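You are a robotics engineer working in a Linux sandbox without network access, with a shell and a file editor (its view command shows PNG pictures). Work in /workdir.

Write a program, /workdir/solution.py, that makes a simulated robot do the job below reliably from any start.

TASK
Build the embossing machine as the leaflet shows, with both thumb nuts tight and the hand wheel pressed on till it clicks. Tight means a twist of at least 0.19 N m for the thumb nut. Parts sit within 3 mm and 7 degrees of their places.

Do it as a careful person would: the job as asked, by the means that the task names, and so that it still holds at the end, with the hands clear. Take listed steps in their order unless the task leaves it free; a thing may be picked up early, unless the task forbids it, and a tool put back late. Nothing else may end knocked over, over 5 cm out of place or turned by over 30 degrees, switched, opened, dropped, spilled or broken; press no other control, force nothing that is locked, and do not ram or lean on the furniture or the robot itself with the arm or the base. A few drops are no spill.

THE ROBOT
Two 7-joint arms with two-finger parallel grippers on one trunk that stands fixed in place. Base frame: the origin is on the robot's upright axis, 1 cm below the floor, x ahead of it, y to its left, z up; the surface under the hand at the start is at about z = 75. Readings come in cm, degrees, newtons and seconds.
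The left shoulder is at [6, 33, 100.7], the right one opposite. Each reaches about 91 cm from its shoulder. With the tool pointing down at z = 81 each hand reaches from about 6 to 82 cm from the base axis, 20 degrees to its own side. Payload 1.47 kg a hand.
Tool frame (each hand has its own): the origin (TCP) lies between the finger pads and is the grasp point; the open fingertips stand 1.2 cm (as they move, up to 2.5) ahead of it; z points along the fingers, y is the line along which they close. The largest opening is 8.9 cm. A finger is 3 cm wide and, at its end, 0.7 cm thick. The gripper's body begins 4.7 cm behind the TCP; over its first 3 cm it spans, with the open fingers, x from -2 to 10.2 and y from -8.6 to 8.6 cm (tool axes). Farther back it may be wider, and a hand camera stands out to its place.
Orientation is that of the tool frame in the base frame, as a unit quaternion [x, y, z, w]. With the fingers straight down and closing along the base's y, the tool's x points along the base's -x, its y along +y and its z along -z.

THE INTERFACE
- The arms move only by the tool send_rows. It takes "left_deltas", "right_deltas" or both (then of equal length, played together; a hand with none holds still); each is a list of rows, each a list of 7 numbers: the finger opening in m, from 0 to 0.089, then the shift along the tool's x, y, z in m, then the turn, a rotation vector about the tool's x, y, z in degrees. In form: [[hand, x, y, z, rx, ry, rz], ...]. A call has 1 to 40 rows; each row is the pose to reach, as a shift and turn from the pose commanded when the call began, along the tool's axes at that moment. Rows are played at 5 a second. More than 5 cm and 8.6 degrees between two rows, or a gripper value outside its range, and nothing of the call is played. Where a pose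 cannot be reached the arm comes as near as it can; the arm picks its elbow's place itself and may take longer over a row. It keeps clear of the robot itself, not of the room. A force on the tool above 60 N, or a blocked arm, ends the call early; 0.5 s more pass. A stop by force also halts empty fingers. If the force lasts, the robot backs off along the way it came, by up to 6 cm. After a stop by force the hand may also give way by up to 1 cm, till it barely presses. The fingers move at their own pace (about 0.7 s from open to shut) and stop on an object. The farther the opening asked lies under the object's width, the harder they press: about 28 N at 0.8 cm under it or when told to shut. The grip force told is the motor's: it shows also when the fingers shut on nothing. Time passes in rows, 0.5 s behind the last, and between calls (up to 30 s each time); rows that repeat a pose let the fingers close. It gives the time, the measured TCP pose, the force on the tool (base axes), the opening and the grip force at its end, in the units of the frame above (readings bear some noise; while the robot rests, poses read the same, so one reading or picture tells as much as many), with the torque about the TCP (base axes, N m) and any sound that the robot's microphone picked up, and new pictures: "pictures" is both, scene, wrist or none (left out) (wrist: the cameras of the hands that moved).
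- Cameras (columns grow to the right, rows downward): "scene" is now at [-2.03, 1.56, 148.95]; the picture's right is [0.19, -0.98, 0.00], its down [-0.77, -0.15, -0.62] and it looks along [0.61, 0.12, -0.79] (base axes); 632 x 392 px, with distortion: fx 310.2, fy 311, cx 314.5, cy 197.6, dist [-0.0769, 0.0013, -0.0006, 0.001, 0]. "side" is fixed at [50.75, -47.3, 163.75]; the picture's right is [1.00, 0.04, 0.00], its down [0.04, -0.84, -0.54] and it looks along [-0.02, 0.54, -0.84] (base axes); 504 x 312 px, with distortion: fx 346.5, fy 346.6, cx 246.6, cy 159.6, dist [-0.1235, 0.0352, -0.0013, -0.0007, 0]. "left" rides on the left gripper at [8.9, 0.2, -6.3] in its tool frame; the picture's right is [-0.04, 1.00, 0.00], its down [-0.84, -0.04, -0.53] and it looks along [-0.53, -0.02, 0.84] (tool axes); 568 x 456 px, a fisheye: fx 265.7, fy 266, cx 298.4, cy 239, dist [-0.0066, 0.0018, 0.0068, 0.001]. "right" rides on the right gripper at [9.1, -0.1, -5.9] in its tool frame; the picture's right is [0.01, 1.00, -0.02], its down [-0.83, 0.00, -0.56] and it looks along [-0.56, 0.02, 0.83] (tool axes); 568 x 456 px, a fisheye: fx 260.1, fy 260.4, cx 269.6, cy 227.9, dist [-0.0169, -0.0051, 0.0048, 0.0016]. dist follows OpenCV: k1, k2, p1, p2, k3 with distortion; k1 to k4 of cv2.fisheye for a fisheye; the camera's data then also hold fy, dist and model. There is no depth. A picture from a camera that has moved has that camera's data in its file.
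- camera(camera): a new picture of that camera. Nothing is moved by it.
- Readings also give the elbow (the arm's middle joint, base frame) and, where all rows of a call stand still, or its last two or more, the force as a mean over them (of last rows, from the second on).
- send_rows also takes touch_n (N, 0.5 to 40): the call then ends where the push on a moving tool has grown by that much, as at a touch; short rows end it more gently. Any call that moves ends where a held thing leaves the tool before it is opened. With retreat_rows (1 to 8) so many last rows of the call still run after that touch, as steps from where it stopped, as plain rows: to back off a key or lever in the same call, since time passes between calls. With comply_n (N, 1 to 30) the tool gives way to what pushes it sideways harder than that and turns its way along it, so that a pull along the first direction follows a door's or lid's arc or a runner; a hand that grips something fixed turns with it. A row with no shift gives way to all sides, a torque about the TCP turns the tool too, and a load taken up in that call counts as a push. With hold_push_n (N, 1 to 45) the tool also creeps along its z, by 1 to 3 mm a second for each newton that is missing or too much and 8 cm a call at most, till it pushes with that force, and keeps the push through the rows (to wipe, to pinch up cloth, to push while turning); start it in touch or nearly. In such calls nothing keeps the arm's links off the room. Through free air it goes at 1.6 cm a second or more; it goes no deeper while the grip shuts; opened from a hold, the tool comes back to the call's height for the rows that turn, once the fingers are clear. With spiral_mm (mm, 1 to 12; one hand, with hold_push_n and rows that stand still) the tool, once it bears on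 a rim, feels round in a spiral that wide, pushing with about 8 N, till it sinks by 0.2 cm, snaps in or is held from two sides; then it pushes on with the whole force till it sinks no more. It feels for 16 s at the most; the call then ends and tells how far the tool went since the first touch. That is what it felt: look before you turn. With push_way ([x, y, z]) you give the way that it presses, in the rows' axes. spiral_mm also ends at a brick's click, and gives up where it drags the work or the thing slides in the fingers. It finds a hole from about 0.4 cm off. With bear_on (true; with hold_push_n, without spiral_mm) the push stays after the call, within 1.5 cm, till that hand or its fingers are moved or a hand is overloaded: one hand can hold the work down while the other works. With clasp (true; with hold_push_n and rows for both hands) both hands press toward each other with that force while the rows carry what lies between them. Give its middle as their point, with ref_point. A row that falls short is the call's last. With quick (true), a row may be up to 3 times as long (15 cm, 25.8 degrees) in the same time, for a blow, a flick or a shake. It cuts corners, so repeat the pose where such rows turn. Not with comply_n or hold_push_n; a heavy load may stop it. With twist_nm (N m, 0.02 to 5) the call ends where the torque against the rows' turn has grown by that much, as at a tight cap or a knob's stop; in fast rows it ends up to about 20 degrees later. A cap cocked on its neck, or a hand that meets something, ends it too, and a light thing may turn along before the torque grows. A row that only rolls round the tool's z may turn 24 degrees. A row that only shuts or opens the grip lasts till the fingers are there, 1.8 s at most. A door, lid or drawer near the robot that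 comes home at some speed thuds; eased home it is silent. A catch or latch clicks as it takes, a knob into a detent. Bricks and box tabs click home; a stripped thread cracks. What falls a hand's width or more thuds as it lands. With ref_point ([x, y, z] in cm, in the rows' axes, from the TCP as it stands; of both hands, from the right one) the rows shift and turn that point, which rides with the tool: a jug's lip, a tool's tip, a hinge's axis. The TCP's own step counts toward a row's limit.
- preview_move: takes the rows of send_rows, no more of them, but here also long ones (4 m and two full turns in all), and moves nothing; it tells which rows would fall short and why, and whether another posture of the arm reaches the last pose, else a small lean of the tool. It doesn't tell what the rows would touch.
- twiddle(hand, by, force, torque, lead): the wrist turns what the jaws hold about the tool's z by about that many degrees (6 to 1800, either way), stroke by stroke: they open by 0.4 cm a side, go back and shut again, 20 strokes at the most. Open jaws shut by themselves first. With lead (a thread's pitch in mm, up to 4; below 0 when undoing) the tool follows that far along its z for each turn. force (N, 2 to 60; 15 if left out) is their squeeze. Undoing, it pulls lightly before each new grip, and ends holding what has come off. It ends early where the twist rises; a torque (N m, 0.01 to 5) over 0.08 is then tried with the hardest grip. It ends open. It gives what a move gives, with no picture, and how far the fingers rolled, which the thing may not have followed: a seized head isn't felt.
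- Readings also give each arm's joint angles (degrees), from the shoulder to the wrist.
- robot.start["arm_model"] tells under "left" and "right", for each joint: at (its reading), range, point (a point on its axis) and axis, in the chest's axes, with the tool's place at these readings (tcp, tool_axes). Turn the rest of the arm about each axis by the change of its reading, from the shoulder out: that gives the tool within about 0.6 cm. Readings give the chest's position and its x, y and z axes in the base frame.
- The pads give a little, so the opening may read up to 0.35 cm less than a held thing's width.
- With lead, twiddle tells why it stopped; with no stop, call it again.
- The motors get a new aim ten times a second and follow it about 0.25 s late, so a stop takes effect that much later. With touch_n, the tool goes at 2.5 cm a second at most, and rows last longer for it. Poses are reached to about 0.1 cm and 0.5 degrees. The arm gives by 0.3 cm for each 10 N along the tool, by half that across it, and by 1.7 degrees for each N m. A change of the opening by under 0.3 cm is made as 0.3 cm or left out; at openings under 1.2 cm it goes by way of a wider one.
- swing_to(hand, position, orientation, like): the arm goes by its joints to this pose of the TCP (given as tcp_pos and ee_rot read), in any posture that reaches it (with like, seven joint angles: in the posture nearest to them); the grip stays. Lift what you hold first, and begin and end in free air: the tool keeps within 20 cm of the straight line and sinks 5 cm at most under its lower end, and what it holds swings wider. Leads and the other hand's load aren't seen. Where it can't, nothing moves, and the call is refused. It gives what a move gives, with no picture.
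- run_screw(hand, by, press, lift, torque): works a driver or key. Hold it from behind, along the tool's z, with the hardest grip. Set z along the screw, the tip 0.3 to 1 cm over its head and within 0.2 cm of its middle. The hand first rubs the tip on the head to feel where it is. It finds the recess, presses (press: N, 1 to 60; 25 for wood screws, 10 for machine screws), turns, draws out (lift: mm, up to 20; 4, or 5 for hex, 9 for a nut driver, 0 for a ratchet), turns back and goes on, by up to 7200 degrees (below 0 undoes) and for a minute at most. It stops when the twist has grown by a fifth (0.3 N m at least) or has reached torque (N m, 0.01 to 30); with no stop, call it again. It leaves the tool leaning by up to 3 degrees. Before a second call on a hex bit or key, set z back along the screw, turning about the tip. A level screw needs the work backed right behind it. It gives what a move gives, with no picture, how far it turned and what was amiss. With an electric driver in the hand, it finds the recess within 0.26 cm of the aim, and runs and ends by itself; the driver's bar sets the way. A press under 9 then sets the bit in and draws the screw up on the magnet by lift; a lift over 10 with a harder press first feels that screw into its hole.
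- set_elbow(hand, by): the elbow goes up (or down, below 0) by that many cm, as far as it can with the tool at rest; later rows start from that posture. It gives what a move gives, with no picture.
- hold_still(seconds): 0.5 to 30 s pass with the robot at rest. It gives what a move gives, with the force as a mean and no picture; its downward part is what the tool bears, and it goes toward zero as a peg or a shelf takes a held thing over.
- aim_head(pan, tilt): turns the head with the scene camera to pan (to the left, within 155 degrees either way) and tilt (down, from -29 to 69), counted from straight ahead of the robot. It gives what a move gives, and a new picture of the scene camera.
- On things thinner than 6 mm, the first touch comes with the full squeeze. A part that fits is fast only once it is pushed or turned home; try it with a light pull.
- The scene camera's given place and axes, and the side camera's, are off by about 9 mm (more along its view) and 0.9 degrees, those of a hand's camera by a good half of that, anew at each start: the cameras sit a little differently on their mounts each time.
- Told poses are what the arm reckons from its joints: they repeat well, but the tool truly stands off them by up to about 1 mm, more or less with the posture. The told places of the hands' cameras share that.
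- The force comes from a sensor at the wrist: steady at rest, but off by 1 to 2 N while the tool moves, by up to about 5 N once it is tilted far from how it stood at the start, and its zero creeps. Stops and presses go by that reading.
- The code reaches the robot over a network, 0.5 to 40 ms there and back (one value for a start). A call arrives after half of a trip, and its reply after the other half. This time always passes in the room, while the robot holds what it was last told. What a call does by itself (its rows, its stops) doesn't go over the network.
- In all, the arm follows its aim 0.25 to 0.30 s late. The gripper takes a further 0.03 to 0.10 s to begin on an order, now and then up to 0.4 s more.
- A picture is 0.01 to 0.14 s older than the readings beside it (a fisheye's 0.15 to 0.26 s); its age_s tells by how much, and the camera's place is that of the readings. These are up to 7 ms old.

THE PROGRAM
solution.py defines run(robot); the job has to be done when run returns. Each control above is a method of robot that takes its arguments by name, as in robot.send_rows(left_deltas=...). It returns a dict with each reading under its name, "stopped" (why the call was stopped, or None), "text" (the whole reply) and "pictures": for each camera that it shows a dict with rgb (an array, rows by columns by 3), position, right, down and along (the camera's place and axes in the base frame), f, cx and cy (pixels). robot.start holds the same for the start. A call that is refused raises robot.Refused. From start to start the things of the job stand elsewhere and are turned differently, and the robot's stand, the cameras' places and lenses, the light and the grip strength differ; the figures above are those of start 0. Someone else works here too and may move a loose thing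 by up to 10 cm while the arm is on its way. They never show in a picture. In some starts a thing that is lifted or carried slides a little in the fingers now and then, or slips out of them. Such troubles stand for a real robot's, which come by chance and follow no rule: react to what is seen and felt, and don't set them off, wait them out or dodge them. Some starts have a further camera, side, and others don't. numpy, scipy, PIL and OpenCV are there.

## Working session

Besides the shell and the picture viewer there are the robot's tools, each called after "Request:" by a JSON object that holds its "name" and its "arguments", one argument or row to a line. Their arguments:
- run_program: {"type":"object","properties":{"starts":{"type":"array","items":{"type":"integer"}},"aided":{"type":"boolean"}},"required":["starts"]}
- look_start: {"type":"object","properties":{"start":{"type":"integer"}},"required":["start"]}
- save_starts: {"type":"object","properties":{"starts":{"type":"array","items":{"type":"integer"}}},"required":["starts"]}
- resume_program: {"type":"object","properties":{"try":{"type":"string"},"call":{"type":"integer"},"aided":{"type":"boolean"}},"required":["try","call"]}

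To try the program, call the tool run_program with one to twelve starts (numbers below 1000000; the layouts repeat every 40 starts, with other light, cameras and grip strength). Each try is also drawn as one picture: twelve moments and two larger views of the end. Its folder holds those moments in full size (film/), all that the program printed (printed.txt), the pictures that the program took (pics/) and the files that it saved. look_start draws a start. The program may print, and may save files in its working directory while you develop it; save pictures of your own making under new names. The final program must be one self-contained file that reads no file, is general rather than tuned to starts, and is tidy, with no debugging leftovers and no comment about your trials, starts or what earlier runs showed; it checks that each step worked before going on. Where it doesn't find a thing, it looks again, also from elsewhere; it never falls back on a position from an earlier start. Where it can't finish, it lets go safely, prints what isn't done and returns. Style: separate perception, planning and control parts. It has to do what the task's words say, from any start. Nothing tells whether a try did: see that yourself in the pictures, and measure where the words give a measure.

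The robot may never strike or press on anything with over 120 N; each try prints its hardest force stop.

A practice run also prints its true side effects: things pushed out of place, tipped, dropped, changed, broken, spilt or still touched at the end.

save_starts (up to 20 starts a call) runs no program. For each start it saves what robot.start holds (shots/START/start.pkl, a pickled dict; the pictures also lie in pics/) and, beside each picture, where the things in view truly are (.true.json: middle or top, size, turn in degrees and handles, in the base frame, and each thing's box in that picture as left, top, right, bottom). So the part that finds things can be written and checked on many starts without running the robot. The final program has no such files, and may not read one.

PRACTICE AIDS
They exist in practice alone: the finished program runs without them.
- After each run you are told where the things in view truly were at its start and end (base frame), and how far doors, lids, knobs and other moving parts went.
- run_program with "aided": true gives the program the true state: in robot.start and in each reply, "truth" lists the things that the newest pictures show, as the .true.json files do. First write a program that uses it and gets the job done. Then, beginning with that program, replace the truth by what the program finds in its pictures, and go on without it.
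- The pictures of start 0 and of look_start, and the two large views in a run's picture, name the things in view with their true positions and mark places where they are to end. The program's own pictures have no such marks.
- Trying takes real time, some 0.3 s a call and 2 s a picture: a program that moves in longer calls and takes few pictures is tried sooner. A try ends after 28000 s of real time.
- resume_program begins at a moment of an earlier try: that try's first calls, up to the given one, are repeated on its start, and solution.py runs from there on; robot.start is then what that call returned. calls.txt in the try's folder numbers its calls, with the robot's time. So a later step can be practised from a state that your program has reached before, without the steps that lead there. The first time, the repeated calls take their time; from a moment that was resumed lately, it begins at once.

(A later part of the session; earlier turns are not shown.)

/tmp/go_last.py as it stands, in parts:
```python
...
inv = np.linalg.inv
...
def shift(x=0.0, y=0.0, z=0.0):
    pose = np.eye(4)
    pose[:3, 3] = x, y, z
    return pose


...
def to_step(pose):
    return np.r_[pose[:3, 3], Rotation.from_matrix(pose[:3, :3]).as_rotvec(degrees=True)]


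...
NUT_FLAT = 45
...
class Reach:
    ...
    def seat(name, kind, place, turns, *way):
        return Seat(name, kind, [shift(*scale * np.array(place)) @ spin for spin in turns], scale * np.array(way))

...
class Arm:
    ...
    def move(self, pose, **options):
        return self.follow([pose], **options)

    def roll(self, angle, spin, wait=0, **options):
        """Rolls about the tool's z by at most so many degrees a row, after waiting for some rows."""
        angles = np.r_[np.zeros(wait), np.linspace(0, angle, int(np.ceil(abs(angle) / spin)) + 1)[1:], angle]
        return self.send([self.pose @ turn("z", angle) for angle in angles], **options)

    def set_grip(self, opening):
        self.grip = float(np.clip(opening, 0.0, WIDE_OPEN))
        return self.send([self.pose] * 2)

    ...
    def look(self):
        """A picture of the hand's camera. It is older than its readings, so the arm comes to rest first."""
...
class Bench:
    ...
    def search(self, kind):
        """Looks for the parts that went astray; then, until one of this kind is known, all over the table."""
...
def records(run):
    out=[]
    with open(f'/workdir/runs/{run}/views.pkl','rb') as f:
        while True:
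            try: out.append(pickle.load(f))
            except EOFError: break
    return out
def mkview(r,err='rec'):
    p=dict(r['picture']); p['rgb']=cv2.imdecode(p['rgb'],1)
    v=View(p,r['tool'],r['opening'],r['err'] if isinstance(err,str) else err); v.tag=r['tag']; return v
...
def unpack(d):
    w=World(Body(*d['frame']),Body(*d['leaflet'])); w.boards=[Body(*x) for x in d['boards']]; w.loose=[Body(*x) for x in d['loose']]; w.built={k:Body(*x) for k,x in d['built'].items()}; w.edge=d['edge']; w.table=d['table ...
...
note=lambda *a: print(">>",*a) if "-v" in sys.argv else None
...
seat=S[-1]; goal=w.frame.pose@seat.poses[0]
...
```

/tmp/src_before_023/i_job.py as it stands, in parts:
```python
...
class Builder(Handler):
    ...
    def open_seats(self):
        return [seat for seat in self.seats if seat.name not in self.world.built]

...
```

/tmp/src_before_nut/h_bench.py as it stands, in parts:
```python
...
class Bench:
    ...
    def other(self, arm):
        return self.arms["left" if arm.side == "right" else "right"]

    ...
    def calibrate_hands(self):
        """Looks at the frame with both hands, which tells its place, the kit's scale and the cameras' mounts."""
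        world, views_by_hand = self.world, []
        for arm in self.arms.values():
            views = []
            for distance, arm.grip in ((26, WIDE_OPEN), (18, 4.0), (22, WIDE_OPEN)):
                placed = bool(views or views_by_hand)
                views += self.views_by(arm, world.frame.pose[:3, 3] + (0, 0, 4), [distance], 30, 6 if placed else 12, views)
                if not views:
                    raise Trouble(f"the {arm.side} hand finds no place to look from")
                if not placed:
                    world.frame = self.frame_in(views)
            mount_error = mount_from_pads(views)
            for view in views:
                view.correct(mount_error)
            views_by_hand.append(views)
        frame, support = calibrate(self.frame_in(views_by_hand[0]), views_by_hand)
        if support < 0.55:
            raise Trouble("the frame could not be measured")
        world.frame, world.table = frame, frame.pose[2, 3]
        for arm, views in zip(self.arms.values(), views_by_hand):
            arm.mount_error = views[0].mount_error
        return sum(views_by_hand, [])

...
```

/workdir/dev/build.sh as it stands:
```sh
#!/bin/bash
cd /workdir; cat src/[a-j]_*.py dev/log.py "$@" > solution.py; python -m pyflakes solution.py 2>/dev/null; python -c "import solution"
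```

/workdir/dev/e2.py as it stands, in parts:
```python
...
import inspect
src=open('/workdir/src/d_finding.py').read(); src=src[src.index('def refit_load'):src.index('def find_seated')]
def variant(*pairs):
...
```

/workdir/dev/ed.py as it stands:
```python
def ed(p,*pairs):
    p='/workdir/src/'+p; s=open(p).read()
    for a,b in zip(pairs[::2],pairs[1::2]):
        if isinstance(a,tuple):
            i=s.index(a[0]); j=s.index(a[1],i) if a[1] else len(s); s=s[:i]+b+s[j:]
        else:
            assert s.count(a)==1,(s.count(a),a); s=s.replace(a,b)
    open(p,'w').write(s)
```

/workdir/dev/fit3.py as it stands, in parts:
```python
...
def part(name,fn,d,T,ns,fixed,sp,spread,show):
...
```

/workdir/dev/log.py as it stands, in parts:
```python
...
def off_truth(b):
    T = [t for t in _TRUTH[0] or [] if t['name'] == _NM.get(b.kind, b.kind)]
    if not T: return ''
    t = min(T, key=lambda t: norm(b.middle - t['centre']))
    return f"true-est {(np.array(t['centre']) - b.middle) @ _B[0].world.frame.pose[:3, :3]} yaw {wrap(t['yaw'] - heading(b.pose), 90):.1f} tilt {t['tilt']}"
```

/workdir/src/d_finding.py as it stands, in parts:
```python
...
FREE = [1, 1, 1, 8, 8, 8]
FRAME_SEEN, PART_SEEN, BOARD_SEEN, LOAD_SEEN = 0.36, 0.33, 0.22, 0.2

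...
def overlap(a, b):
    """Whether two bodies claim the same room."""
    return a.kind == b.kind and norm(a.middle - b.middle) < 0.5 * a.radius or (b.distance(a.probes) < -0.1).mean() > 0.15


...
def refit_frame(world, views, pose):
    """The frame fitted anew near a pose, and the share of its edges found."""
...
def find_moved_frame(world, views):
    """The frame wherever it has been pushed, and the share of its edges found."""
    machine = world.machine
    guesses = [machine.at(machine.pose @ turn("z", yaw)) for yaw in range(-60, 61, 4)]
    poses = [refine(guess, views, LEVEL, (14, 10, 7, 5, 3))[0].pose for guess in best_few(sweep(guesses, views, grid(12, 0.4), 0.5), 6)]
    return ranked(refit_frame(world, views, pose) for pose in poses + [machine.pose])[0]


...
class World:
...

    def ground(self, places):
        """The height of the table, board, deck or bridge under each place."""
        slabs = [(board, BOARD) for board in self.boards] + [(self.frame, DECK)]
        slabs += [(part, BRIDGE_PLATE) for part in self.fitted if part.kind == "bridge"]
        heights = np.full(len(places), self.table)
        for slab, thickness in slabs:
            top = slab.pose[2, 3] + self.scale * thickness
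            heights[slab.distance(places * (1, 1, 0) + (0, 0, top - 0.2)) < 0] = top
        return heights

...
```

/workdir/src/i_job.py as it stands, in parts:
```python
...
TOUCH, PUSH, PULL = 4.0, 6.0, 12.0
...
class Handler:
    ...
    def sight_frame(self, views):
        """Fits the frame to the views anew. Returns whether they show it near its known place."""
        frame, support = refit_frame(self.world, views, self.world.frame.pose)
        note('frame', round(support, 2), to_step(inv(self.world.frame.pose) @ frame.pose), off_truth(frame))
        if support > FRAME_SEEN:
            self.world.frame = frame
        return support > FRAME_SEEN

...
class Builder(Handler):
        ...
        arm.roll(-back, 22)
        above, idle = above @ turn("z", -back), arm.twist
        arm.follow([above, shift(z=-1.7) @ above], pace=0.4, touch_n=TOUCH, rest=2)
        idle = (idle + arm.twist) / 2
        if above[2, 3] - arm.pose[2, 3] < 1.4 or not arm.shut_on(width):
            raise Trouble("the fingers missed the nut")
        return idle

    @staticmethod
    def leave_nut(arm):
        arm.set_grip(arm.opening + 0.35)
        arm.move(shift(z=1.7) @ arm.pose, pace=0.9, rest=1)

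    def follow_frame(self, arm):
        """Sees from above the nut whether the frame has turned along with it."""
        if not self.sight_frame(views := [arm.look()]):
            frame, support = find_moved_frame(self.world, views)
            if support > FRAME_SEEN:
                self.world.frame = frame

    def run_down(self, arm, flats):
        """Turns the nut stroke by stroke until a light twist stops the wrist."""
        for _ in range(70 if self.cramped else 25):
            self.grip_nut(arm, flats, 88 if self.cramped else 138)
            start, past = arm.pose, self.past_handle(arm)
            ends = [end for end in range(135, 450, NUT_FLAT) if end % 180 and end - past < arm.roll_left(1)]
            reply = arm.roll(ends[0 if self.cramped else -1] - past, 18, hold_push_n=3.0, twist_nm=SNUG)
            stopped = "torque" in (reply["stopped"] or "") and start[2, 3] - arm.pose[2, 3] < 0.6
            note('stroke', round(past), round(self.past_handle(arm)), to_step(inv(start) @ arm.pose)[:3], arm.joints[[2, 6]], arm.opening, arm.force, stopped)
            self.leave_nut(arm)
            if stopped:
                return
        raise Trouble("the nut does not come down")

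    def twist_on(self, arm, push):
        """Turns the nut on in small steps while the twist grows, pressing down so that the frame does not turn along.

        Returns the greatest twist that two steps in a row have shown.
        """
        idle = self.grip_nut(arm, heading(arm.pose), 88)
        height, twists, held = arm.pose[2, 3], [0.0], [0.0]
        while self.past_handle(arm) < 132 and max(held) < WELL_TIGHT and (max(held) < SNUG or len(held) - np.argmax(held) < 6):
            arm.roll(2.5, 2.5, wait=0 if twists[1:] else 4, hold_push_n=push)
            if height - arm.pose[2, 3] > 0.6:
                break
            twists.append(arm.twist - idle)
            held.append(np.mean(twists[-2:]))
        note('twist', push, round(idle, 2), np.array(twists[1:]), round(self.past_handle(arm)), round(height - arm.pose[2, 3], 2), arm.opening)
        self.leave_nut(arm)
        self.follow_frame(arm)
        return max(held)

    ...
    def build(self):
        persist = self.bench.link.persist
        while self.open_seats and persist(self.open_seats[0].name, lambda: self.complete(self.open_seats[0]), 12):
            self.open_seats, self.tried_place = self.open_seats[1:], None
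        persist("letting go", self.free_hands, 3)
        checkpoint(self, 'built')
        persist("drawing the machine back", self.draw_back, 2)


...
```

```bash
cd /workdir && PYTHONPATH=dev python - <<'EOF'
from ed import ed
ed('i_job.py',
('''        """Fits the frame to the views anew. Returns whether they show it near its known place."""''', '''        if support > FRAME_SEEN:
            self.world.frame = frame
        return'''),
'''        """Fits the frame to the views anew. Returns whether they show it; a load in the hand hides much of it."""
        frame, support = refit_frame(self.world, views, self.world.frame.pose)
        note('frame', round(support, 2), to_step(inv(self.world.frame.pose) @ frame.pose), off_truth(frame))
        if support < FRAME_CLEAR and not any(arm.load for arm in self.bench.arms.values()):
            moved, merit = find_moved_frame(self.world, views)
            note('frame moved?', round(merit, 2), to_step(inv(self.world.frame.pose) @ moved.pose), off_truth(moved))
            if merit > support + 0.1:
                frame, support = moved, merit
''',
('''    @staticmethod
    def leave_nut(arm):''', '''    def run_down('''),
'''    @staticmethod
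    def leave_nut(arm):
        """Opens the fingers and lifts them off the nut. One that is wedged against the handle is rolled back first."""
        arm.set_grip(arm.opening + 0.35)
        start = arm.pose
        if arm.move(shift(z=1.7) @ start, pace=0.5, touch_n=PUSH, rest=1)["stopped"]:
            note('wedged')
            arm.move(start, pace=0.3)
            arm.roll(-NUT_FLAT, 10)
            arm.move(shift(z=1.7) @ arm.pose, pace=0.5, touch_n=PULL, rest=1)

''',
'''        self.leave_nut(arm)
        self.follow_frame(arm)
''', '''        self.leave_nut(arm)
        self.sight_frame([arm.look()])
''',
'''            self.follow_frame(arm)
''', '''            self.sight_frame([arm.look()])
''',
'''            self.open_seats, self.tried_place = self.open_seats[1:], None
''', '''            self.open_seats, self.tried_place = self.open_seats[1:], None
            self.world.keep_loose({seat.kind for seat in self.open_seats})
''')
ed('d_finding.py',
'FRAME_SEEN, PART_SEEN, BOARD_SEEN, LOAD_SEEN = 0.36, 0.33, 0.22, 0.2', 'FRAME_CLEAR, FRAME_SEEN, PART_SEEN, BOARD_SEEN, LOAD_SEEN = 0.55, 0.36, 0.33, 0.22, 0.2',
'''    def ground(self, places):''', '''    def keep_loose(self, kinds):
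        """Forgets the loose parts that can't be real: those of other kinds, and those in the place of a fitted one."""
        self.loose = [part for part in self.loose
                      if part.kind in kinds and not any(overlap(part, other) for other in self.fitted if other.kind == part.kind)]

    def ground(self, places):''')
ed('h_bench.py', 'if support < 0.55:', 'if support < FRAME_CLEAR:')
EOF
grep -n "follow_frame" src/*.py; dev/build.sh; dev/go.sh dev/p1.py 2>&1 | tail -30
```

```text
(no output)
```

```bash
cd /workdir && cat dev/p1.py; ls dev/worlds; sed -n 10,32p src/i_job.py
```

```text
from collections import Counter
def why(P,side,part,g):
    tool=part.pose@g.hold; ob=P.world.things(but=part); r=P.reaches[side]
    if np.degrees(np.arccos(-tool[2,2]))>62: return 'lean'
    if r.slack(tool)<.4: return 'slack'
    op=min(g.width+.7,8.9)
    if P.room(tool,op,[])<=.1: return 'table'
    for o in ob:
        if P.room(tool,op,[o])<=.1: return o.kind
    if P.room(tool,op,[part])<=.03: return 'self'
    c=P.picking(side,part,g)
    return 'ok%d'%round(tilt(tool)) if np.isfinite(c[0]) else 'posture' if c[1] else 'way'
ims=[]
for n in sys.argv[1:]:
    w=unpack(pickle.load(open(f'dev/worlds/{n}.pkl','rb'))); P=Planner(w,reaches_of(int(n))); seats=leaflet_seats(w.scale); t0=time.time()
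    print(n,'F',w.frame.pose[:2,3].round(),round(heading(w.frame.pose)),end=' ')
    for i,seat in enumerate(seats):
        if i==0 or i>8:
            k=9 if i==0 else i+1; g=P.station(seats[i:k],seats[k:])
            if g is not None:
                tr=P.frame_slide(g); print('<->',g[:2,3].round(),round(heading(g)),P.station_cost(np.array([w.frame.pose,g]),seats[i:k]).round(1),'m%.1f'%w.inside_edge(carry(g,w.scale*w.frame.shape.solids[0])).min(),tr and tr.side[0],end=' ')
                if tr: w.frame=w.frame.at(g)
        s=seat.kind[:2]; plans=[]
        for k in range(4):
            parts=[p for p in w.loose if p.kind==seat.kind]
            if not parts: s+=' none'; parts=[Body(seat.kind,np.eye(4),w.scale)]; w.loose+=parts; p=parts[0]; break
            plans=[(p,t) for p in parts if (t:=P.to_seat(p,seat))]
            if plans: break
            p=max(parts,key=P.can_take)
            if P.can_take(p): q,r=p,P.to_better_place(p,seat)
            else: q=P.in_the_way(p); r=q and P.to_spots(q,P.free_spots(q,p.middle))
            if not r: break
            t,goal=r; w.loose.remove(q); w.loose.append(q.at(goal if tilt(goal)<5 or q.kind=='wheel' else set_on(q,np.r_[q.at(goal).middle[:2],w.ground(q.at(goal).middle[None])],turn('z',heading(goal))))); s+=f'[{"" if q is p else q.kind[:2]}{t.side[0]}{t.cost:.0f}{"t" if tilt(goal)>5 else ""}]'
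            if q is p: p=w.loose[-1]
        if plans:
            p,t=min(plans,key=lambda x:x[1].cost); s+=f' {t.side[0].upper()}{t.cost:.0f}'; gl=t.goal
        else:
            s+=' FAIL'; gl=0; print('\n',seat.name,p.middle.round(1),round(tilt(p.pose),1),'table',round(w.table,2),'spots',[s[:2].round().tolist() for s in P.free_spots(p)]); ims.append(topview(w,P))
            for side in P.reaches:
                print('  pick',side,dict(Counter(why(P,side,p,g) for g in moving_grasps(p.kind,p.scale))))
                print('  seat',side,dict(Counter(why(P.without(p),side,p.at(w.frame.pose@seat.poses[0]),g) for g in seating_grasps(p.kind,p.scale))))
        w.loose.remove(p); w.built[seat.name]=p.at(seat.poses[gl]); print(s,end=', ',flush=True)
    print(f'{time.time()-t0:.0f}s')
if ims: save(tile(ims,2))
0.pkl
1.pkl
10.pkl
11.pkl
12.pkl
13.pkl
14.pkl
15.pkl
17.pkl
2.pkl
3.pkl
4.pkl
5.pkl
7.pkl
    """Takes loose parts, puts them down, and slides the frame."""

    def __init__(self, bench):
        self.bench, self.world = bench, bench.world
        self.planner = Planner(self.world, {side: arm.reach for side, arm in bench.arms.items()})
        self.taken_from = None

    def sight_frame(self, views):
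        """Fits the frame to the views anew. Returns whether they show it; a load in the hand hides much of it."""
        frame, support = refit_frame(self.world, views, self.world.frame.pose)
        note('frame', round(support, 2), to_step(inv(self.world.frame.pose) @ frame.pose), off_truth(frame))
        if support < FRAME_CLEAR and not any(arm.load for arm in self.bench.arms.values()):
            moved, merit = find_moved_frame(self.world, views)
            note('frame moved?', round(merit, 2), to_step(inv(self.world.frame.pose) @ moved.pose), off_truth(moved))
            if merit > support + 0.1:
                frame, support = moved, merit
        if support > FRAME_SEEN:
            self.world.frame = frame
        return support > FRAME_SEEN

    def find_frame(self, arm):
        world = self.world
        frame, support = find_moved_frame(world, self.bench.views_of(arm, world.frame.middle, (24, 24), 25, 14.0))
```

```bash
cd /workdir && (dev/go.sh dev/p1.py 0 2 3 7 12 13 14 17 2>&1 | tail -30) & cd /workdir && cat > dev/wide.py <<'EOF'
import re
for run in sys.argv[1:]:
    R=None; last=None
    for l in open(f'runs/{run}/log.txt'):
        if m:=re.search(r'view (\d+)',l): last=int(m[1])
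        if (m:=re.match(r'>> frame ([\d.]+)',l)) and float(m[1])<0.55:
            R=R or records(run); r=R[last]; st=r['state']
            if any(a['load'] for a in st['arms'].values()): continue
            w=unpack(st); v=mkview(r); t0=time.time(); f,s=refit_frame(w,[v],w.frame.pose); g,m2=find_moved_frame(w,[v])
            print(run,last,m[1],round(s,2),round(m2,2),to_step(inv(f.pose)@g.pose).round(2),f'{time.time()-t0:.1f}s')
EOF
sleep 2; cat dev/go.sh; wait
```

```text
#!/bin/bash
# dev/go.sh script [args]: run a dev script on top of src
export OMP_NUM_THREADS=1 OPENBLAS_NUM_THREADS=1; cd /workdir; s=$1; shift; t=/tmp/go_$$.py
cat src/[a-j]_*.py dev/viz.py $s > $t; python $t "$@"; r=$?; cp $t /tmp/go_last.py; rm $t; exit $r
0 F [63. 19.] -129 <-> [50. 13.] -129 [7.2 0. ] m5.2 l lo L0, bl L2, bl R2, sh L0, bl R2, bl[r0] L2, br L0, nu L1, nu R0, pl R1, pl R1, wh R2, 5s
2 F [ 57. -13.] -122 lo R0, bl R2, bl R4, sh L0, bl[r0] R2, bl[r1] R2, br R0, nu R0, nu R0, pl R1, pl R1, wh R1, 4s
3 F [73.  7.] -104 <-> [58.  3.] -99 [100.   0.] m0.9 l lo L0, bl R2, bl R2, sh L0, bl R2, bl[r1] R2, br L0, nu R0, nu R0, pl R3, pl R2, <-> [59.  3.] -99 [0. 0.] m1.9 l wh R1, 4s
7 F [54. 14.] -118 <-> [52. 12.] -118 [3.6 0. ] m3.2 l lo L0, bl L2, bl R2, sh L0, bl[r0] L2, bl[plr0] R3, br L0, nu R1, nu R1, pl R1, pl R1, wh R1, 10s
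12 F [67. 10.] -99 <-> [55.  6.] -99 [7.2 0. ] m1.6 l lo L0, bl R2, bl R3, sh L1, bl L4, bl[plr0] R2, br L0, nu R1, nu R2, pl R2, pl R2, wh R1, 9s
13 F [ 72. -16.] -40 <-> [ 57. -13.] -40 [30.5  0. ] m3.1 r lo L0, bl R2, bl R3, 
 short roller [0. 0. 0.] 0.0 table 74.59 spots [[60.0, 32.0], [61.0, 38.0], [66.0, 33.0], [61.0, 44.0], [73.0, -21.0], [66.0, 40.0], [70.0, 36.0], [68.0, 45.0]]
  pick left {'slack': 420}
  seat left {'lean': 192, 'long roller': 88, 'slack': 100, 'way': 2, 'ok46': 2, 'ok45': 4, 'posture': 2, 'ok41': 4, 'ok36': 6, 'ok31': 8, 'ok30': 12}
  pick right {'slack': 420}
  seat right {'lean': 192, 'slack': 122, 'long roller': 58, 'way': 2, 'posture': 11, 'ok41': 4, 'ok36': 6, 'ok31': 13, 'ok30': 12}
sh none FAIL, bl R3, bl[r1] R2, br L1, nu[r1] R0, nu[r1] R0, pl R1, pl R1, wh R1, 7s
14 F [65. 22.] -52 <-> [53. 14.] -77 [7.2 0.2] m-0.6 l lo L0, bl R3, bl R3, sh L0, bl[r2] L2, bl[l18t] L2, br L1, nu R3, nu R4, <-> [56. 15.] -137 [3. 0.] m0.9 l pl L1, pl L7, <-> [57. 16.] -137 [0. 0.] m2.1 l wh R3, 11s
17 F [73. -9.] -118 <-> [62. -6.] -118 [82.7  0. ] m3.8 r lo L0, bl R2, bl R2, sh L0, bl R5, bl[r0] R2, br L5, nu R0, nu R0, pl R1, pl R1, wh R1, 3s
```

```bash
cd /workdir && dev/go.sh dev/wide.py 040_start54 040_start55 040_start41 040_start50 032_start0 032_start35 033_start45 033_start58 027_start0 027_start29
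```

```text
040_start54 15 0.46 0.46 0.86 [0.1  0.28 0.   0.   0.   1.05] 2.5s
040_start54 69 0.54 0.54 0.54 [ 0.  0. -0.  0.  0.  0.] 2.9s
040_start54 91 0.51 0.51 0.51 [ 0.  0.  0.  0.  0. -0.] 2.7s
040_start54 92 0.44 0.44 0.76 [ 2.02  0.01 -0.    0.    0.   -0.16] 2.7s
040_start54 94 0.36 0.29 0.69 [ 2.07 -0.    0.    0.    0.   -0.17] 2.6s
040_start54 101 0.36 0.44 0.77 [ 2.21 -0.   -0.01  0.    0.    0.11] 2.5s
040_start54 120 0.44 0.44 0.76 [ 0.34 -0.17  0.    0.    0.   -3.1 ] 2.6s
040_start54 126 0.36 0.36 0.36 [-0. -0.  0.  0.  0.  0.] 2.5s
040_start55 69 0.48 0.48 0.48 [-0. -0.  0.  0.  0. -0.] 2.6s
040_start55 95 0.39 0.39 0.39 [ 0.   -0.   -0.    0.    0.    0.02] 2.7s
040_start55 106 0.41 0.41 0.45 [ 0.    0.   -0.01  0.    0.   -0.14] 2.8s
040_start41 15 0.49 0.49 0.81 [-0.04  0.27 -0.01  0.    0.   -0.37] 2.5s
040_start41 67 0.47 0.47 0.47 [-0.  0. -0.  0.  0. -0.] 2.8s
040_start41 106 0.45 0.45 0.45 [-0.   -0.01  0.    0.    0.   -0.03] 2.7s
040_start41 112 0.42 0.42 0.42 [ 0.02  0.    0.    0.    0.   -0.24] 2.8s
040_start50 75 0.47 0.47 0.49 [ 0.03 -0.    0.    0.    0.    0.07] 2.9s
040_start50 115 0.35 0.35 0.35 [ 0.  0.  0.  0.  0. -0.] 2.7s
040_start50 121 0.43 0.43 0.43 [-0.  0.  0.  0.  0.  0.] 2.7s
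040_start50 129 0.48 0.48 0.48 [-0.  0.  0.  0.  0.  0.] 2.6s
032_start0 61 0.45 0.45 0.46 [-0.01 -0.    0.    0.    0.   -0.05] 2.9s
032_start0 85 0.46 0.46 0.46 [ 0.  0.  0.  0.  0. -0.] 2.8s
032_start0 91 0.49 0.49 0.5 [0.01 0.   0.   0.   0.   0.01] 2.8s
032_start35 65 0.45 0.45 0.46 [ 0. -0. -0.  0.  0.  0.] 2.8s
032_start35 90 0.27 0.27 0.66 [ 0.83  0.36 -0.    0.    0.    6.95] 2.7s
032_start35 98 0.28 0.28 0.28 [0. 0. 0. 0. 0. 0.] 2.6s
032_start35 104 0.42 0.42 0.42 [-0.    0.01  0.    0.    0.    0.04] 2.7s
032_start35 106 0.54 0.51 0.72 [ 0.67  0.02 -0.    0.    0.   -0.13] 2.8s
032_start35 112 0.54 0.54 0.55 [ 0.04  0.04  0.    0.    0.   -0.41] 2.5s
033_start45 60 0.47 0.47 0.48 [-0. -0. -0.  0.  0. -0.] 2.9s
033_start45 67 0.3 0.3 0.78 [-0.43 -0.61  0.    0.    0.   -8.07] 2.6s
033_start45 86 0.36 0.36 0.37 [-0.    0.01 -0.    0.    0.   -0.03] 2.7s
033_start45 92 0.42 0.42 0.43 [-0.   -0.   -0.    0.    0.    0.03] 2.8s
033_start45 100 0.48 0.48 0.49 [-0.   -0.   -0.    0.    0.    0.02] 2.7s
033_start58 68 0.53 0.53 0.53 [-0.01  0.    0.    0.    0.    0.  ] 2.9s
033_start58 96 0.4 0.4 0.4 [ 0.  0.  0.  0.  0. -0.] 2.8s
033_start58 102 0.4 0.4 0.42 [ 0.01  0.   -0.    0.    0.   -0.04] 2.8s
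033_start58 111 0.5 0.5 0.54 [-0.01 -0.01 -0.    0.    0.    0.13] 2.7s
027_start0 67 0.44 0.44 0.45 [-0.02 -0.01  0.    0.    0.   -0.13] 2.9s
027_start0 96 0.48 0.48 0.48 [0. 0. 0. 0. 0. 0.] 2.8s
027_start0 102 0.43 0.43 0.46 [-0.01 -1.21 -0.    0.    0.    0.19] 2.9s
027_start29 89 0.4 0.4 0.41 [ 0.   -0.    0.    0.    0.    0.07] 2.8s
027_start29 95 0.43 0.43 0.43 [0. 0. 0. 0. 0. 0.] 2.8s
027_start29 107 0.48 0.48 0.5 [ 0.03 -0.06  0.    0.    0.    0.73] 2.8s
```

```bash
cd /workdir && PYTHONPATH=dev python - <<'EOF'
from ed import ed
ed('i_job.py',
'''        """Fits the frame to the views anew. Returns whether they show it; a load in the hand hides much of it."""''',
'''        """Fits the frame to the views anew, farther off if it is not clear near its known place. Returns whether they show it."""''',
''' and not any(arm.load for arm in self.bench.arms.values()):''', ':')
EOF
dev/build.sh; python dev/lint.py solution.py | grep -v "unused local"
```

```text
unused: []
attrs? {'SOLVED', 'SWIVELS'}
```

Request:
{"name": "run_program", "arguments": {
  "starts": [92,94,42,43,44,47,53,57,61,62],
  "aided": true
}}

```text
start 92: the program ran to its end; ended at 1613 s after 830 calls; force stops 0; side effects: none; picture: runs/041_start92/film.png
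truly, at the start (base frame, cm): long roller middle [48.7, 33.2, 77.1], turned 6.0 degrees; short roller middle [55.1, 33.2, 77.0], turned -150.0 degrees; top bridge middle [61.6, 34.5, 77.1], turned 93.0 degrees; bearing block middle [50.7, -7.0, 75.5], turned 114.0 degrees; bearing block middle [64.2, -7.7, 76.1], turned -123.0 degrees; bearing block middle [59.2, -18.8, 76.1], turned -125.0 degrees; bearing block middle [69.0, -22.2, 76.1], turned 122.0 degrees; feed platform middle [70.6, -10.1, 77.0], turned 126.0 degrees; feed platform middle [77.0, -23.5, 76.8], turned -90.0 degrees; thumb nut middle [63.1, -19.3, 75.9], turned 11.0 degrees; thumb nut middle [61.9, -24.7, 75.9], turned 38.0 degrees; hand wheel middle [64.3, -12.1, 78.2], turned 101.0 degrees; fittings board middle [68.7, -16.5, 77.0], turned -77.0 degrees; roller board middle [55.8, 34.5, 75.7], turned -84.0 degrees
truly, at the end (base frame, cm): long roller middle [56.8, 5.9, 78.9], turned -9.0 degrees; short roller middle [56.9, 6.6, 81.7], turned 172.0 degrees; top bridge middle [56.9, 6.2, 85.3], turned -98.0 degrees; bearing block middle [57.6, 11.1, 80.3], turned 82.0 degrees; bearing block middle [56.1, 1.6, 83.1], turned -99.0 degrees; bearing block middle [57.5, 11.1, 83.1], turned 81.0 degrees; bearing block middle [56.2, 1.6, 80.3], turned -102.0 degrees; feed platform middle [61.8, 5.5, 78.2], turned -99.0 degrees; feed platform middle [51.7, 7.0, 78.2], turned -99.0 degrees; thumb nut middle [57.7, 1.0, 85.4], turned 44.0 degrees; thumb nut middle [56.0, 11.5, 85.4], turned -144.0 degrees; hand wheel middle [55.7, -1.7, 78.9], turned 171.0 degrees; roller board middle [55.8, 34.5, 75.7], turned -84.0 degrees
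lower bearing block at the gear end: the left arm did not arrive: stopped in row 8 (left hand): the held thing left the tool; the commanded pose is now the measured one
The nut is tightened to 0.36 N m.
The nut is tightened to 0.33 N m.
The machine is built.

start 94: the program ran to its end; ended at 2036 s after 1017 calls; force stops 0; side effects: none; picture: runs/041_start94/film.png
truly, at the start (base frame, cm): long roller middle [49.0, 49.4, 77.0], turned 1.0 degrees; short roller middle [55.3, 50.3, 77.0], turned 1.0 degrees; top bridge middle [65.6, 52.3, 76.9], turned -125.0 degrees; bearing block middle [64.5, -6.6, 75.9], turned 57.0 degrees; bearing block middle [55.5, 3.3, 75.0], turned 126.0 degrees; bearing block middle [68.3, -9.7, 75.9], turned 102.0 degrees; bearing block middle [66.9, -12.8, 75.9], turned 0.0 degrees; feed platform middle [71.1, 3.1, 76.9], turned 99.0 degrees; feed platform middle [77.8, -2.7, 76.9], turned -127.0 degrees; thumb nut middle [70.0, -4.6, 75.7], turned -176.0 degrees; thumb nut middle [73.0, -8.2, 75.7], turned 134.0 degrees; hand wheel middle [64.2, 0.3, 78.1], turned 118.0 degrees; embosser frame middle [65.0, 22.3, 80.1], turned -52.0 degrees; roller board middle [56.4, 50.0, 75.5], turned -89.0 degrees
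truly, at the end (base frame, cm): long roller middle [55.8, 15.4, 78.8], turned -40.0 degrees; short roller middle [56.3, 16.0, 81.6], turned -39.0 degrees; top bridge middle [56.1, 15.7, 85.3], turned 50.0 degrees; bearing block middle [59.2, 19.5, 83.1], turned 50.0 degrees; bearing block middle [53.0, 12.0, 80.2], turned -129.0 degrees; bearing block middle [59.2, 19.6, 80.2], turned 51.0 degrees; feed platform middle [60.1, 12.4, 78.1], turned -129.0 degrees; feed platform middle [52.2, 18.9, 78.3], turned -129.0 degrees; thumb nut middle [58.1, 20.8, 85.4], turned 53.0 degrees; thumb nut middle [54.1, 10.7, 85.4], turned 0.0 degrees; hand wheel middle [50.8, 9.4, 78.8], turned 140.0 degrees
lower bearing block at the gear end: the fingers missed the block
The nut is tightened to 0.32 N m.
The nut is tightened to 0.34 N m.
The machine is built.

start 42: the program ran to its end; ended at 1353 s after 684 calls; force stops 0; side effects: none; picture: runs/041_start42/film.png
truly, at the start (base frame, cm): long roller middle [54.4, 11.5, 77.1], turned 165.0 degrees; short roller middle [61.0, 10.5, 77.1], turned 165.0 degrees; top bridge middle [68.3, 1.4, 76.6], turned 74.0 degrees; bearing block middle [49.3, -32.6, 76.0], turned -147.0 degrees; bearing block middle [42.5, -33.0, 76.0], turned -79.0 degrees; bearing block middle [52.1, -50.3, 76.0], turned -118.0 degrees; bearing block middle [47.6, -51.1, 76.0], turned -87.0 degrees; feed platform middle [57.3, -37.4, 77.0], turned -90.0 degrees; feed platform middle [58.7, -49.3, 77.0], turned 82.0 degrees; thumb nut middle [53.0, -45.8, 75.7], turned 130.0 degrees; thumb nut middle [44.9, -48.6, 75.7], turned -13.0 degrees; hand wheel middle [48.1, -37.2, 78.3], turned 86.0 degrees; fittings board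 middle [51.2, -43.0, 77.0], turned -94.0 degrees; embosser frame middle [56.6, -12.8, 80.3], turned -122.0 degrees; roller board middle [61.8, 10.0, 75.5], turned -105.0 degrees
truly, at the end (base frame, cm): long roller middle [56.3, -13.2, 79.0], turned 149.0 degrees; short roller middle [56.7, -12.6, 82.0], turned 149.0 degrees; top bridge middle [56.5, -12.8, 85.8], turned -122.0 degrees; bearing block middle [59.2, -8.4, 80.5], turned 62.0 degrees; bearing block middle [53.9, -17.2, 80.5], turned -121.0 degrees; bearing block middle [53.9, -17.1, 83.5], turned -122.0 degrees; bearing block middle [59.2, -8.3, 83.5], turned 57.0 degrees; feed platform middle [57.3, -37.4, 77.0], turned -90.0 degrees; feed platform middle [58.7, -49.3, 77.0], turned 82.0 degrees; thumb nut middle [54.8, -48.3, 75.7], turned 130.0 degrees; thumb nut middle [57.9, -7.2, 85.9], turned -156.0 degrees; hand wheel middle [48.1, -37.2, 78.3], turned 86.0 degrees; fittings board middle [51.2, -43.0, 77.0], turned -94.0 degrees
upper bearing block at the wheel end: the right arm did not arrive: stopped in row 35 (right hand): the held thing left the tool; the commanded pose is now the measured one
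thumb nut at the gear end: the nut is not where it was
The nut is tightened to 0.36 N m.
thumb nut at the wheel end: the nut is not where it was
thumb nut at the wheel end: the nut is not where it was
thumb nut at the wheel end: the nut is not where it was
thumb nut at the wheel end: the nut is not where it was
thumb nut at the wheel end: the nut is not where it was
thumb nut at the wheel end: the nut is not where it was
thumb nut at the wheel end: the nut is not where it was
thumb nut at the wheel end: the nut is not where it was
thumb nut at the wheel end: the nut is not where it was
thumb nut at the wheel end: the nut is not where it was
thumb nut at the wheel end: the nut is not where it was
thumb nut at the wheel end: the nut is not where it was
Not done: thumb nut at the wheel end, rear feed platform, front feed platform, hand wheel

start 43: the program ran to its end; ended at 1365 s after 692 calls; force stops 0; side effects: none; picture: runs/041_start43/film.png
truly, at the start (base frame, cm): long roller middle [57.2, 30.5, 77.2], turned -176.0 degrees; short roller middle [64.1, 31.8, 77.2], turned -176.0 degrees; top bridge middle [71.3, 30.7, 77.2], turned -89.0 degrees; bearing block middle [59.2, -12.1, 76.0], turned -14.0 degrees; bearing block middle [60.8, -19.4, 76.0], turned 62.0 degrees; bearing block middle [62.0, -25.8, 76.0], turned -121.0 degrees; bearing block middle [56.3, -28.9, 76.0], turned -123.0 degrees; feed platform middle [75.6, -16.8, 77.1], turned 170.0 degrees; feed platform middle [79.0, -27.9, 77.1], turned -65.0 degrees; thumb nut middle [70.1, -25.0, 75.7], turned 144.0 degrees; thumb nut middle [65.5, -30.9, 75.7], turned 176.0 degrees; hand wheel middle [65.5, -15.9, 78.5], turned 81.0 degrees; roller board middle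 [65.1, 31.5, 75.5], turned -86.0 degrees; embosser frame middle [73.3, 7.0, 80.7], turned -104.0 degrees
truly, at the end (base frame, cm): long roller middle [58.8, 3.4, 79.3], turned 160.0 degrees; short roller middle [59.1, 4.2, 82.4], turned 161.0 degrees; top bridge middle [59.0, 3.9, 86.6], turned 71.0 degrees; bearing block middle [60.8, 9.1, 80.8], turned 71.0 degrees; bearing block middle [60.8, 9.1, 84.0], turned 71.0 degrees; bearing block middle [57.2, -1.2, 84.0], turned -109.0 degrees; bearing block middle [57.2, -1.2, 80.8], turned -109.0 degrees; feed platform middle [53.4, 5.8, 78.4], turned 71.0 degrees; feed platform middle [64.5, 2.0, 78.4], turned 71.0 degrees; thumb nut middle [58.8, -2.3, 86.7], turned 65.0 degrees; thumb nut middle [59.1, 10.0, 86.7], turned -77.0 degrees; hand wheel middle [55.8, -4.9, 79.3], turned 160.0 degrees
The nut is tightened to 0.32 N m.
thumb nut at the wheel end: the nut is not where it was
The nut is tightened to 0.34 N m.
The machine is built.

start 44: the program ran to its end; ended at 1474 s after 780 calls; force stops 0; side effects: none; picture: runs/041_start44/film.png
truly, at the start (base frame, cm): long roller middle [51.7, 30.6, 77.5], turned 177.0 degrees; short roller middle [58.5, 31.0, 77.5], turned 177.0 degrees; top bridge middle [67.0, 31.3, 77.4], turned -109.0 degrees; bearing block middle [47.9, -17.0, 76.3], turned 64.0 degrees; bearing block middle [60.4, -23.2, 76.3], turned 26.0 degrees; bearing block middle [52.3, -31.8, 76.3], turned -157.0 degrees; bearing block middle [59.3, -28.7, 76.3], turned 174.0 degrees; feed platform middle [61.8, -14.8, 77.1], turned 114.0 degrees; feed platform middle [67.9, -26.6, 77.4], turned -38.0 degrees; thumb nut middle [55.3, -25.8, 76.1], turned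 175.0 degrees; thumb nut middle [56.5, -32.0, 76.1], turned -175.0 degrees; hand wheel middle [52.9, -20.0, 78.7], turned 100.0 degrees; fittings board middle [57.5, -24.9, 77.4], turned -80.0 degrees; embosser frame middle [56.6, 3.5, 80.8], turned -43.0 degrees; roller board middle [59.4, 30.7, 75.9], turned -93.0 degrees
truly, at the end (base frame, cm): long roller middle [51.0, -1.3, 79.5], turned -104.0 degrees; short roller middle [50.2, -1.1, 82.5], turned -104.0 degrees; top bridge middle [50.5, -1.1, 86.4], turned -14.0 degrees; bearing block middle [45.4, 0.0, 84.0], turned 167.0 degrees; bearing block middle [45.4, 0.0, 81.0], turned 166.0 degrees; bearing block middle [55.5, -2.4, 84.0], turned -14.0 degrees; bearing block middle [55.5, -2.4, 81.0], turned -14.0 degrees; feed platform middle [49.2, -6.6, 78.6], turned -14.0 degrees; feed platform middle [51.9, 4.2, 78.6], turned 166.0 degrees; thumb nut middle [44.7, -1.6, 86.5], turned 157.0 degrees; thumb nut middle [56.3, -0.8, 86.5], turned -61.0 degrees; hand wheel middle [59.2, -3.3, 79.5], turned 79.0 degrees
The nut is tightened to 0.32 N m.
thumb nut at the wheel end: the fingers missed the nut
The nut is tightened to 0.36 N m.
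The machine is built.

start 47: the program ran to its end; ended at 1567 s after 840 calls; force stops 0; side effects: none; picture: runs/041_start47/film.png
truly, at the start (base frame, cm): long roller middle [50.4, 41.2, 75.6], turned -30.0 degrees; short roller middle [56.1, 38.7, 75.6], turned -30.0 degrees; top bridge middle [58.1, 29.9, 75.1], turned 55.0 degrees; bearing block middle [48.8, -6.2, 74.0], turned -21.0 degrees; bearing block middle [58.6, -7.9, 74.5], turned 78.0 degrees; bearing block middle [52.9, -22.1, 74.5], turned -88.0 degrees; bearing block middle [58.0, -15.8, 74.5], turned 96.0 degrees; feed platform middle [62.8, -11.2, 75.5], turned -56.0 degrees; feed platform middle [69.1, -23.4, 75.2], turned 64.0 degrees; thumb nut middle [60.5, -21.6, 74.3], turned -18.0 degrees; thumb nut middle [56.7, -25.6, 74.3], turned 58.0 degrees; hand wheel middle [53.1, -12.1, 76.7], turned 109.0 degrees; embosser frame middle [54.4, 13.7, 78.6], turned -118.0 degrees; fittings board middle [58.0, -16.0, 75.5], turned -71.0 degrees; roller board middle [56.9, 38.0, 74.1], turned -120.0 degrees
truly, at the end (base frame, cm): long roller middle [50.5, 10.4, 77.4], turned 11.0 degrees; short roller middle [50.4, 11.1, 80.2], turned 12.0 degrees; top bridge middle [50.4, 10.8, 83.8], turned -79.0 degrees; bearing block middle [49.4, 15.6, 78.8], turned 101.0 degrees; bearing block middle [51.4, 6.2, 81.6], turned -78.0 degrees; bearing block middle [49.4, 15.6, 81.6], turned 102.0 degrees; bearing block middle [51.4, 6.2, 78.8], turned -78.0 degrees; feed platform middle [55.5, 11.9, 76.6], turned 102.0 degrees; feed platform middle [45.4, 9.8, 76.6], turned 102.0 degrees; thumb nut middle [47.8, 15.5, 83.9], turned 19.0 degrees; thumb nut middle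 [53.1, 6.1, 83.9], turned -162.0 degrees; hand wheel middle [52.1, 2.8, 77.4], turned 12.0 degrees
upper bearing block at the wheel end: the block is not where it was
The nut is tightened to 0.32 N m.
The nut is tightened to 0.33 N m.
The machine is built.

start 53: the program ran to its end; ended at 1477 s after 740 calls; force stops 0; side effects: none; picture: runs/041_start53/film.png
truly, at the start (base frame, cm): long roller middle [61.7, 10.8, 77.4], turned -165.0 degrees; short roller middle [67.9, 13.3, 77.4], turned -165.0 degrees; top bridge middle [76.9, 15.3, 77.4], turned -53.0 degrees; bearing block middle [48.4, -30.1, 76.3], turned -107.0 degrees; bearing block middle [48.1, -36.9, 76.3], turned -160.0 degrees; bearing block middle [46.4, -43.1, 76.3], turned 172.0 degrees; bearing block middle [58.7, -42.5, 76.3], turned 34.0 degrees; feed platform middle [63.4, -34.8, 77.3], turned -56.0 degrees; feed platform middle [64.1, -46.3, 77.3], turned 85.0 degrees; thumb nut middle [53.7, -44.5, 76.0], turned -112.0 degrees; thumb nut middle [48.0, -46.9, 76.0], turned 120.0 degrees; hand wheel middle [54.3, -34.3, 78.6], turned 83.0 degrees; fittings board middle [57.2, -40.3, 77.3], turned -97.0 degrees
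truly, at the end (base frame, cm): long roller middle [58.0, -13.7, 79.3], turned -130.0 degrees; short roller middle [57.4, -13.2, 82.3], turned -130.0 degrees; top bridge middle [57.5, -13.5, 86.2], turned -41.0 degrees; bearing block middle [53.6, -10.1, 80.8], turned 140.0 degrees; bearing block middle [61.4, -16.7, 83.8], turned -41.0 degrees; bearing block middle [53.6, -10.1, 83.8], turned 140.0 degrees; bearing block middle [61.5, -16.8, 80.8], turned -40.0 degrees; feed platform middle [61.1, -9.2, 78.5], turned -40.0 degrees; feed platform middle [54.0, -17.5, 78.5], turned -41.0 degrees; thumb nut middle [62.8, -15.6, 86.3], turned -119.0 degrees; thumb nut middle [52.2, -11.1, 86.3], turned 66.0 degrees; hand wheel middle [64.3, -19.1, 79.3], turned 50.0 degrees; fittings board middle [57.2, -40.3, 77.3], turned -97.0 degrees
lower bearing block at the gear end: the right arm did not arrive: stopped in row 7 (right hand): the held thing left the tool; the commanded pose is now the measured one
upper bearing block at the gear end: the block is not where it was
The nut is tightened to 0.33 N m.
The nut is tightened to 0.35 N m.
rear feed platform: the right arm did not arrive: stopped in row 11 (right hand): the held thing left the tool; the commanded pose is now the measured one
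The machine is built.

start 57: the program ran to its end; ended at 1410 s after 694 calls; force stops 0; side effects: none; picture: runs/041_start57/film.png
truly, at the start (base frame, cm): long roller middle [67.2, 17.3, 77.7], turned 161.0 degrees; short roller middle [74.1, 15.8, 77.7], turned 161.0 degrees; top bridge middle [81.2, 7.5, 77.5], turned -123.0 degrees; bearing block middle [57.8, -23.1, 76.5], turned 54.0 degrees; bearing block middle [56.9, -29.8, 76.5], turned 136.0 degrees; bearing block middle [52.1, -33.9, 76.5], turned 93.0 degrees; bearing block middle [50.4, -38.3, 76.5], turned 41.0 degrees; feed platform middle [70.1, -34.6, 77.6], turned -148.0 degrees; feed platform middle [68.3, -45.8, 77.6], turned 107.0 degrees; thumb nut middle [56.0, -37.4, 76.3], turned 97.0 degrees; thumb nut middle [57.8, -43.7, 76.3], turned -11.0 degrees; hand wheel middle [62.3, -29.2, 79.0], turned 64.0 degrees; fittings board middle [63.0, -36.2, 77.6], turned -116.0 degrees
truly, at the end (base frame, cm): long roller middle [62.1, -7.1, 79.8], turned 151.0 degrees; short roller middle [62.5, -6.4, 82.9], turned 151.0 degrees; top bridge middle [62.4, -6.7, 87.0], turned -118.0 degrees; bearing block middle [59.8, -11.3, 81.3], turned -119.0 degrees; bearing block middle [59.8, -11.4, 84.5], turned -119.0 degrees; bearing block middle [65.0, -1.8, 84.5], turned 61.0 degrees; bearing block middle [65.0, -1.8, 81.3], turned 61.0 degrees; feed platform middle [67.5, -9.4, 78.9], turned -118.0 degrees; feed platform middle [57.2, -3.9, 78.9], turned 62.0 degrees; thumb nut middle [61.2, -12.6, 87.1], turned 166.0 degrees; thumb nut middle [63.5, -0.7, 87.1], turned 108.0 degrees; hand wheel middle [57.9, -14.8, 79.8], turned -28.0 degrees
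The nut is tightened to 0.34 N m.
The nut is tightened to 0.34 N m.
The machine is built.

start 61: the program ran to its end; ended at 1386 s after 734 calls; force stops 0; side effects: none; picture: runs/041_start61/film.png
truly, at the start (base frame, cm): long roller middle [65.0, 24.5, 76.2], turned 159.0 degrees; short roller middle [71.3, 22.9, 76.2], turned 159.0 degrees; top bridge middle [77.5, 13.3, 75.8], turned 16.0 degrees; bearing block middle [52.7, -24.7, 74.5], turned 85.0 degrees; bearing block middle [56.7, -23.3, 75.1], turned -84.0 degrees; bearing block middle [56.3, -28.3, 75.1], turned 93.0 degrees; bearing block middle [55.7, -33.6, 75.1], turned -108.0 degrees; feed platform middle [72.1, -23.4, 76.2], turned 120.0 degrees; feed platform middle [65.0, -35.9, 76.2], turned -108.0 degrees; thumb nut middle [61.5, -29.7, 74.9], turned -147.0 degrees; thumb nut middle [59.4, -35.9, 74.9], turned 78.0 degrees; hand wheel middle [63.1, -23.4, 77.4], turned 77.0 degrees; fittings board middle [65.2, -29.6, 76.2], turned -103.0 degrees; embosser frame middle [63.8, 2.1, 79.4], turned -127.0 degrees
truly, at the end (base frame, cm): long roller middle [60.7, -0.3, 78.1], turned 143.0 degrees; short roller middle [61.2, 0.3, 81.1], turned 143.0 degrees; top bridge middle [60.9, 0.0, 84.9], turned -128.0 degrees; bearing block middle [58.0, -3.9, 82.5], turned -127.0 degrees; bearing block middle [58.0, -3.9, 79.6], turned -127.0 degrees; bearing block middle [64.1, 4.1, 82.5], turned 53.0 degrees; bearing block middle [64.1, 4.1, 79.6], turned 52.0 degrees; feed platform middle [56.7, 3.3, 77.4], turned 53.0 degrees; feed platform middle [65.3, -3.1, 77.4], turned -127.0 degrees; thumb nut middle [59.1, -5.3, 85.0], turned -58.0 degrees; thumb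 nut middle [62.9, 5.3, 85.0], turned 135.0 degrees; hand wheel middle [55.9, -6.8, 78.1], turned -36.0 degrees
The nut is tightened to 0.32 N m.
The nut is tightened to 0.33 N m.
The machine is built.

start 62: the program ran to its end; ended at 1973 s after 1022 calls; force stops 0; side effects: none; picture: runs/041_start62/film.png
truly, at the start (base frame, cm): long roller middle [57.7, 30.0, 75.9], turned -7.0 degrees; short roller middle [63.8, 30.0, 75.9], turned -7.0 degrees; top bridge middle [72.0, 26.4, 75.8], turned 78.0 degrees; bearing block middle [53.4, -25.0, 74.3], turned 179.0 degrees; bearing block middle [58.2, -15.6, 74.8], turned -22.0 degrees; bearing block middle [58.7, -25.3, 74.8], turned -116.0 degrees; bearing block middle [66.8, -32.3, 74.8], turned 53.0 degrees; feed platform middle [72.2, -18.6, 75.8], turned -123.0 degrees; feed platform middle [72.1, -30.3, 75.8], turned 115.0 degrees; thumb nut middle [64.9, -28.4, 74.6], turned -107.0 degrees; thumb nut middle [56.2, -32.1, 74.6], turned 134.0 degrees; hand wheel middle [63.8, -19.2, 77.0], turned 82.0 degrees; fittings board middle [66.6, -24.7, 75.8], turned -96.0 degrees
truly, at the end (base frame, cm): long roller middle [59.1, 4.4, 77.6], turned -19.0 degrees; short roller middle [59.3, 5.1, 80.4], turned -19.0 degrees; top bridge middle [59.1, 4.7, 83.9], turned -108.0 degrees; bearing block middle [60.7, 9.3, 81.7], turned 71.0 degrees; bearing block middle [57.7, 0.4, 79.0], turned -110.0 degrees; bearing block middle [57.7, 0.4, 81.7], turned -109.0 degrees; bearing block middle [60.7, 9.3, 79.0], turned 71.0 degrees; feed platform middle [54.4, 6.4, 76.9], turned -109.0 degrees; feed platform middle [63.9, 3.2, 76.9], turned -108.0 degrees; thumb nut middle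 [59.1, -0.5, 84.0], turned -126.0 degrees; thumb nut middle [59.3, 10.1, 84.0], turned -147.0 degrees; hand wheel middle [56.6, -2.8, 77.6], turned 161.0 degrees
lower bearing block at the gear end: the right arm did not arrive: stopped in row 26 (right hand): the held thing left the tool; the commanded pose is now the measured one
lower bearing block at the wheel end: the block is not where it was
The nut is tightened to 0.34 N m.
thumb nut at the wheel end: the right arm did not arrive: stopped in row 17 (right hand): the held thing left the tool; the commanded pose is now the measured one
The nut is tightened to 0.33 N m.
The machine is built.
```

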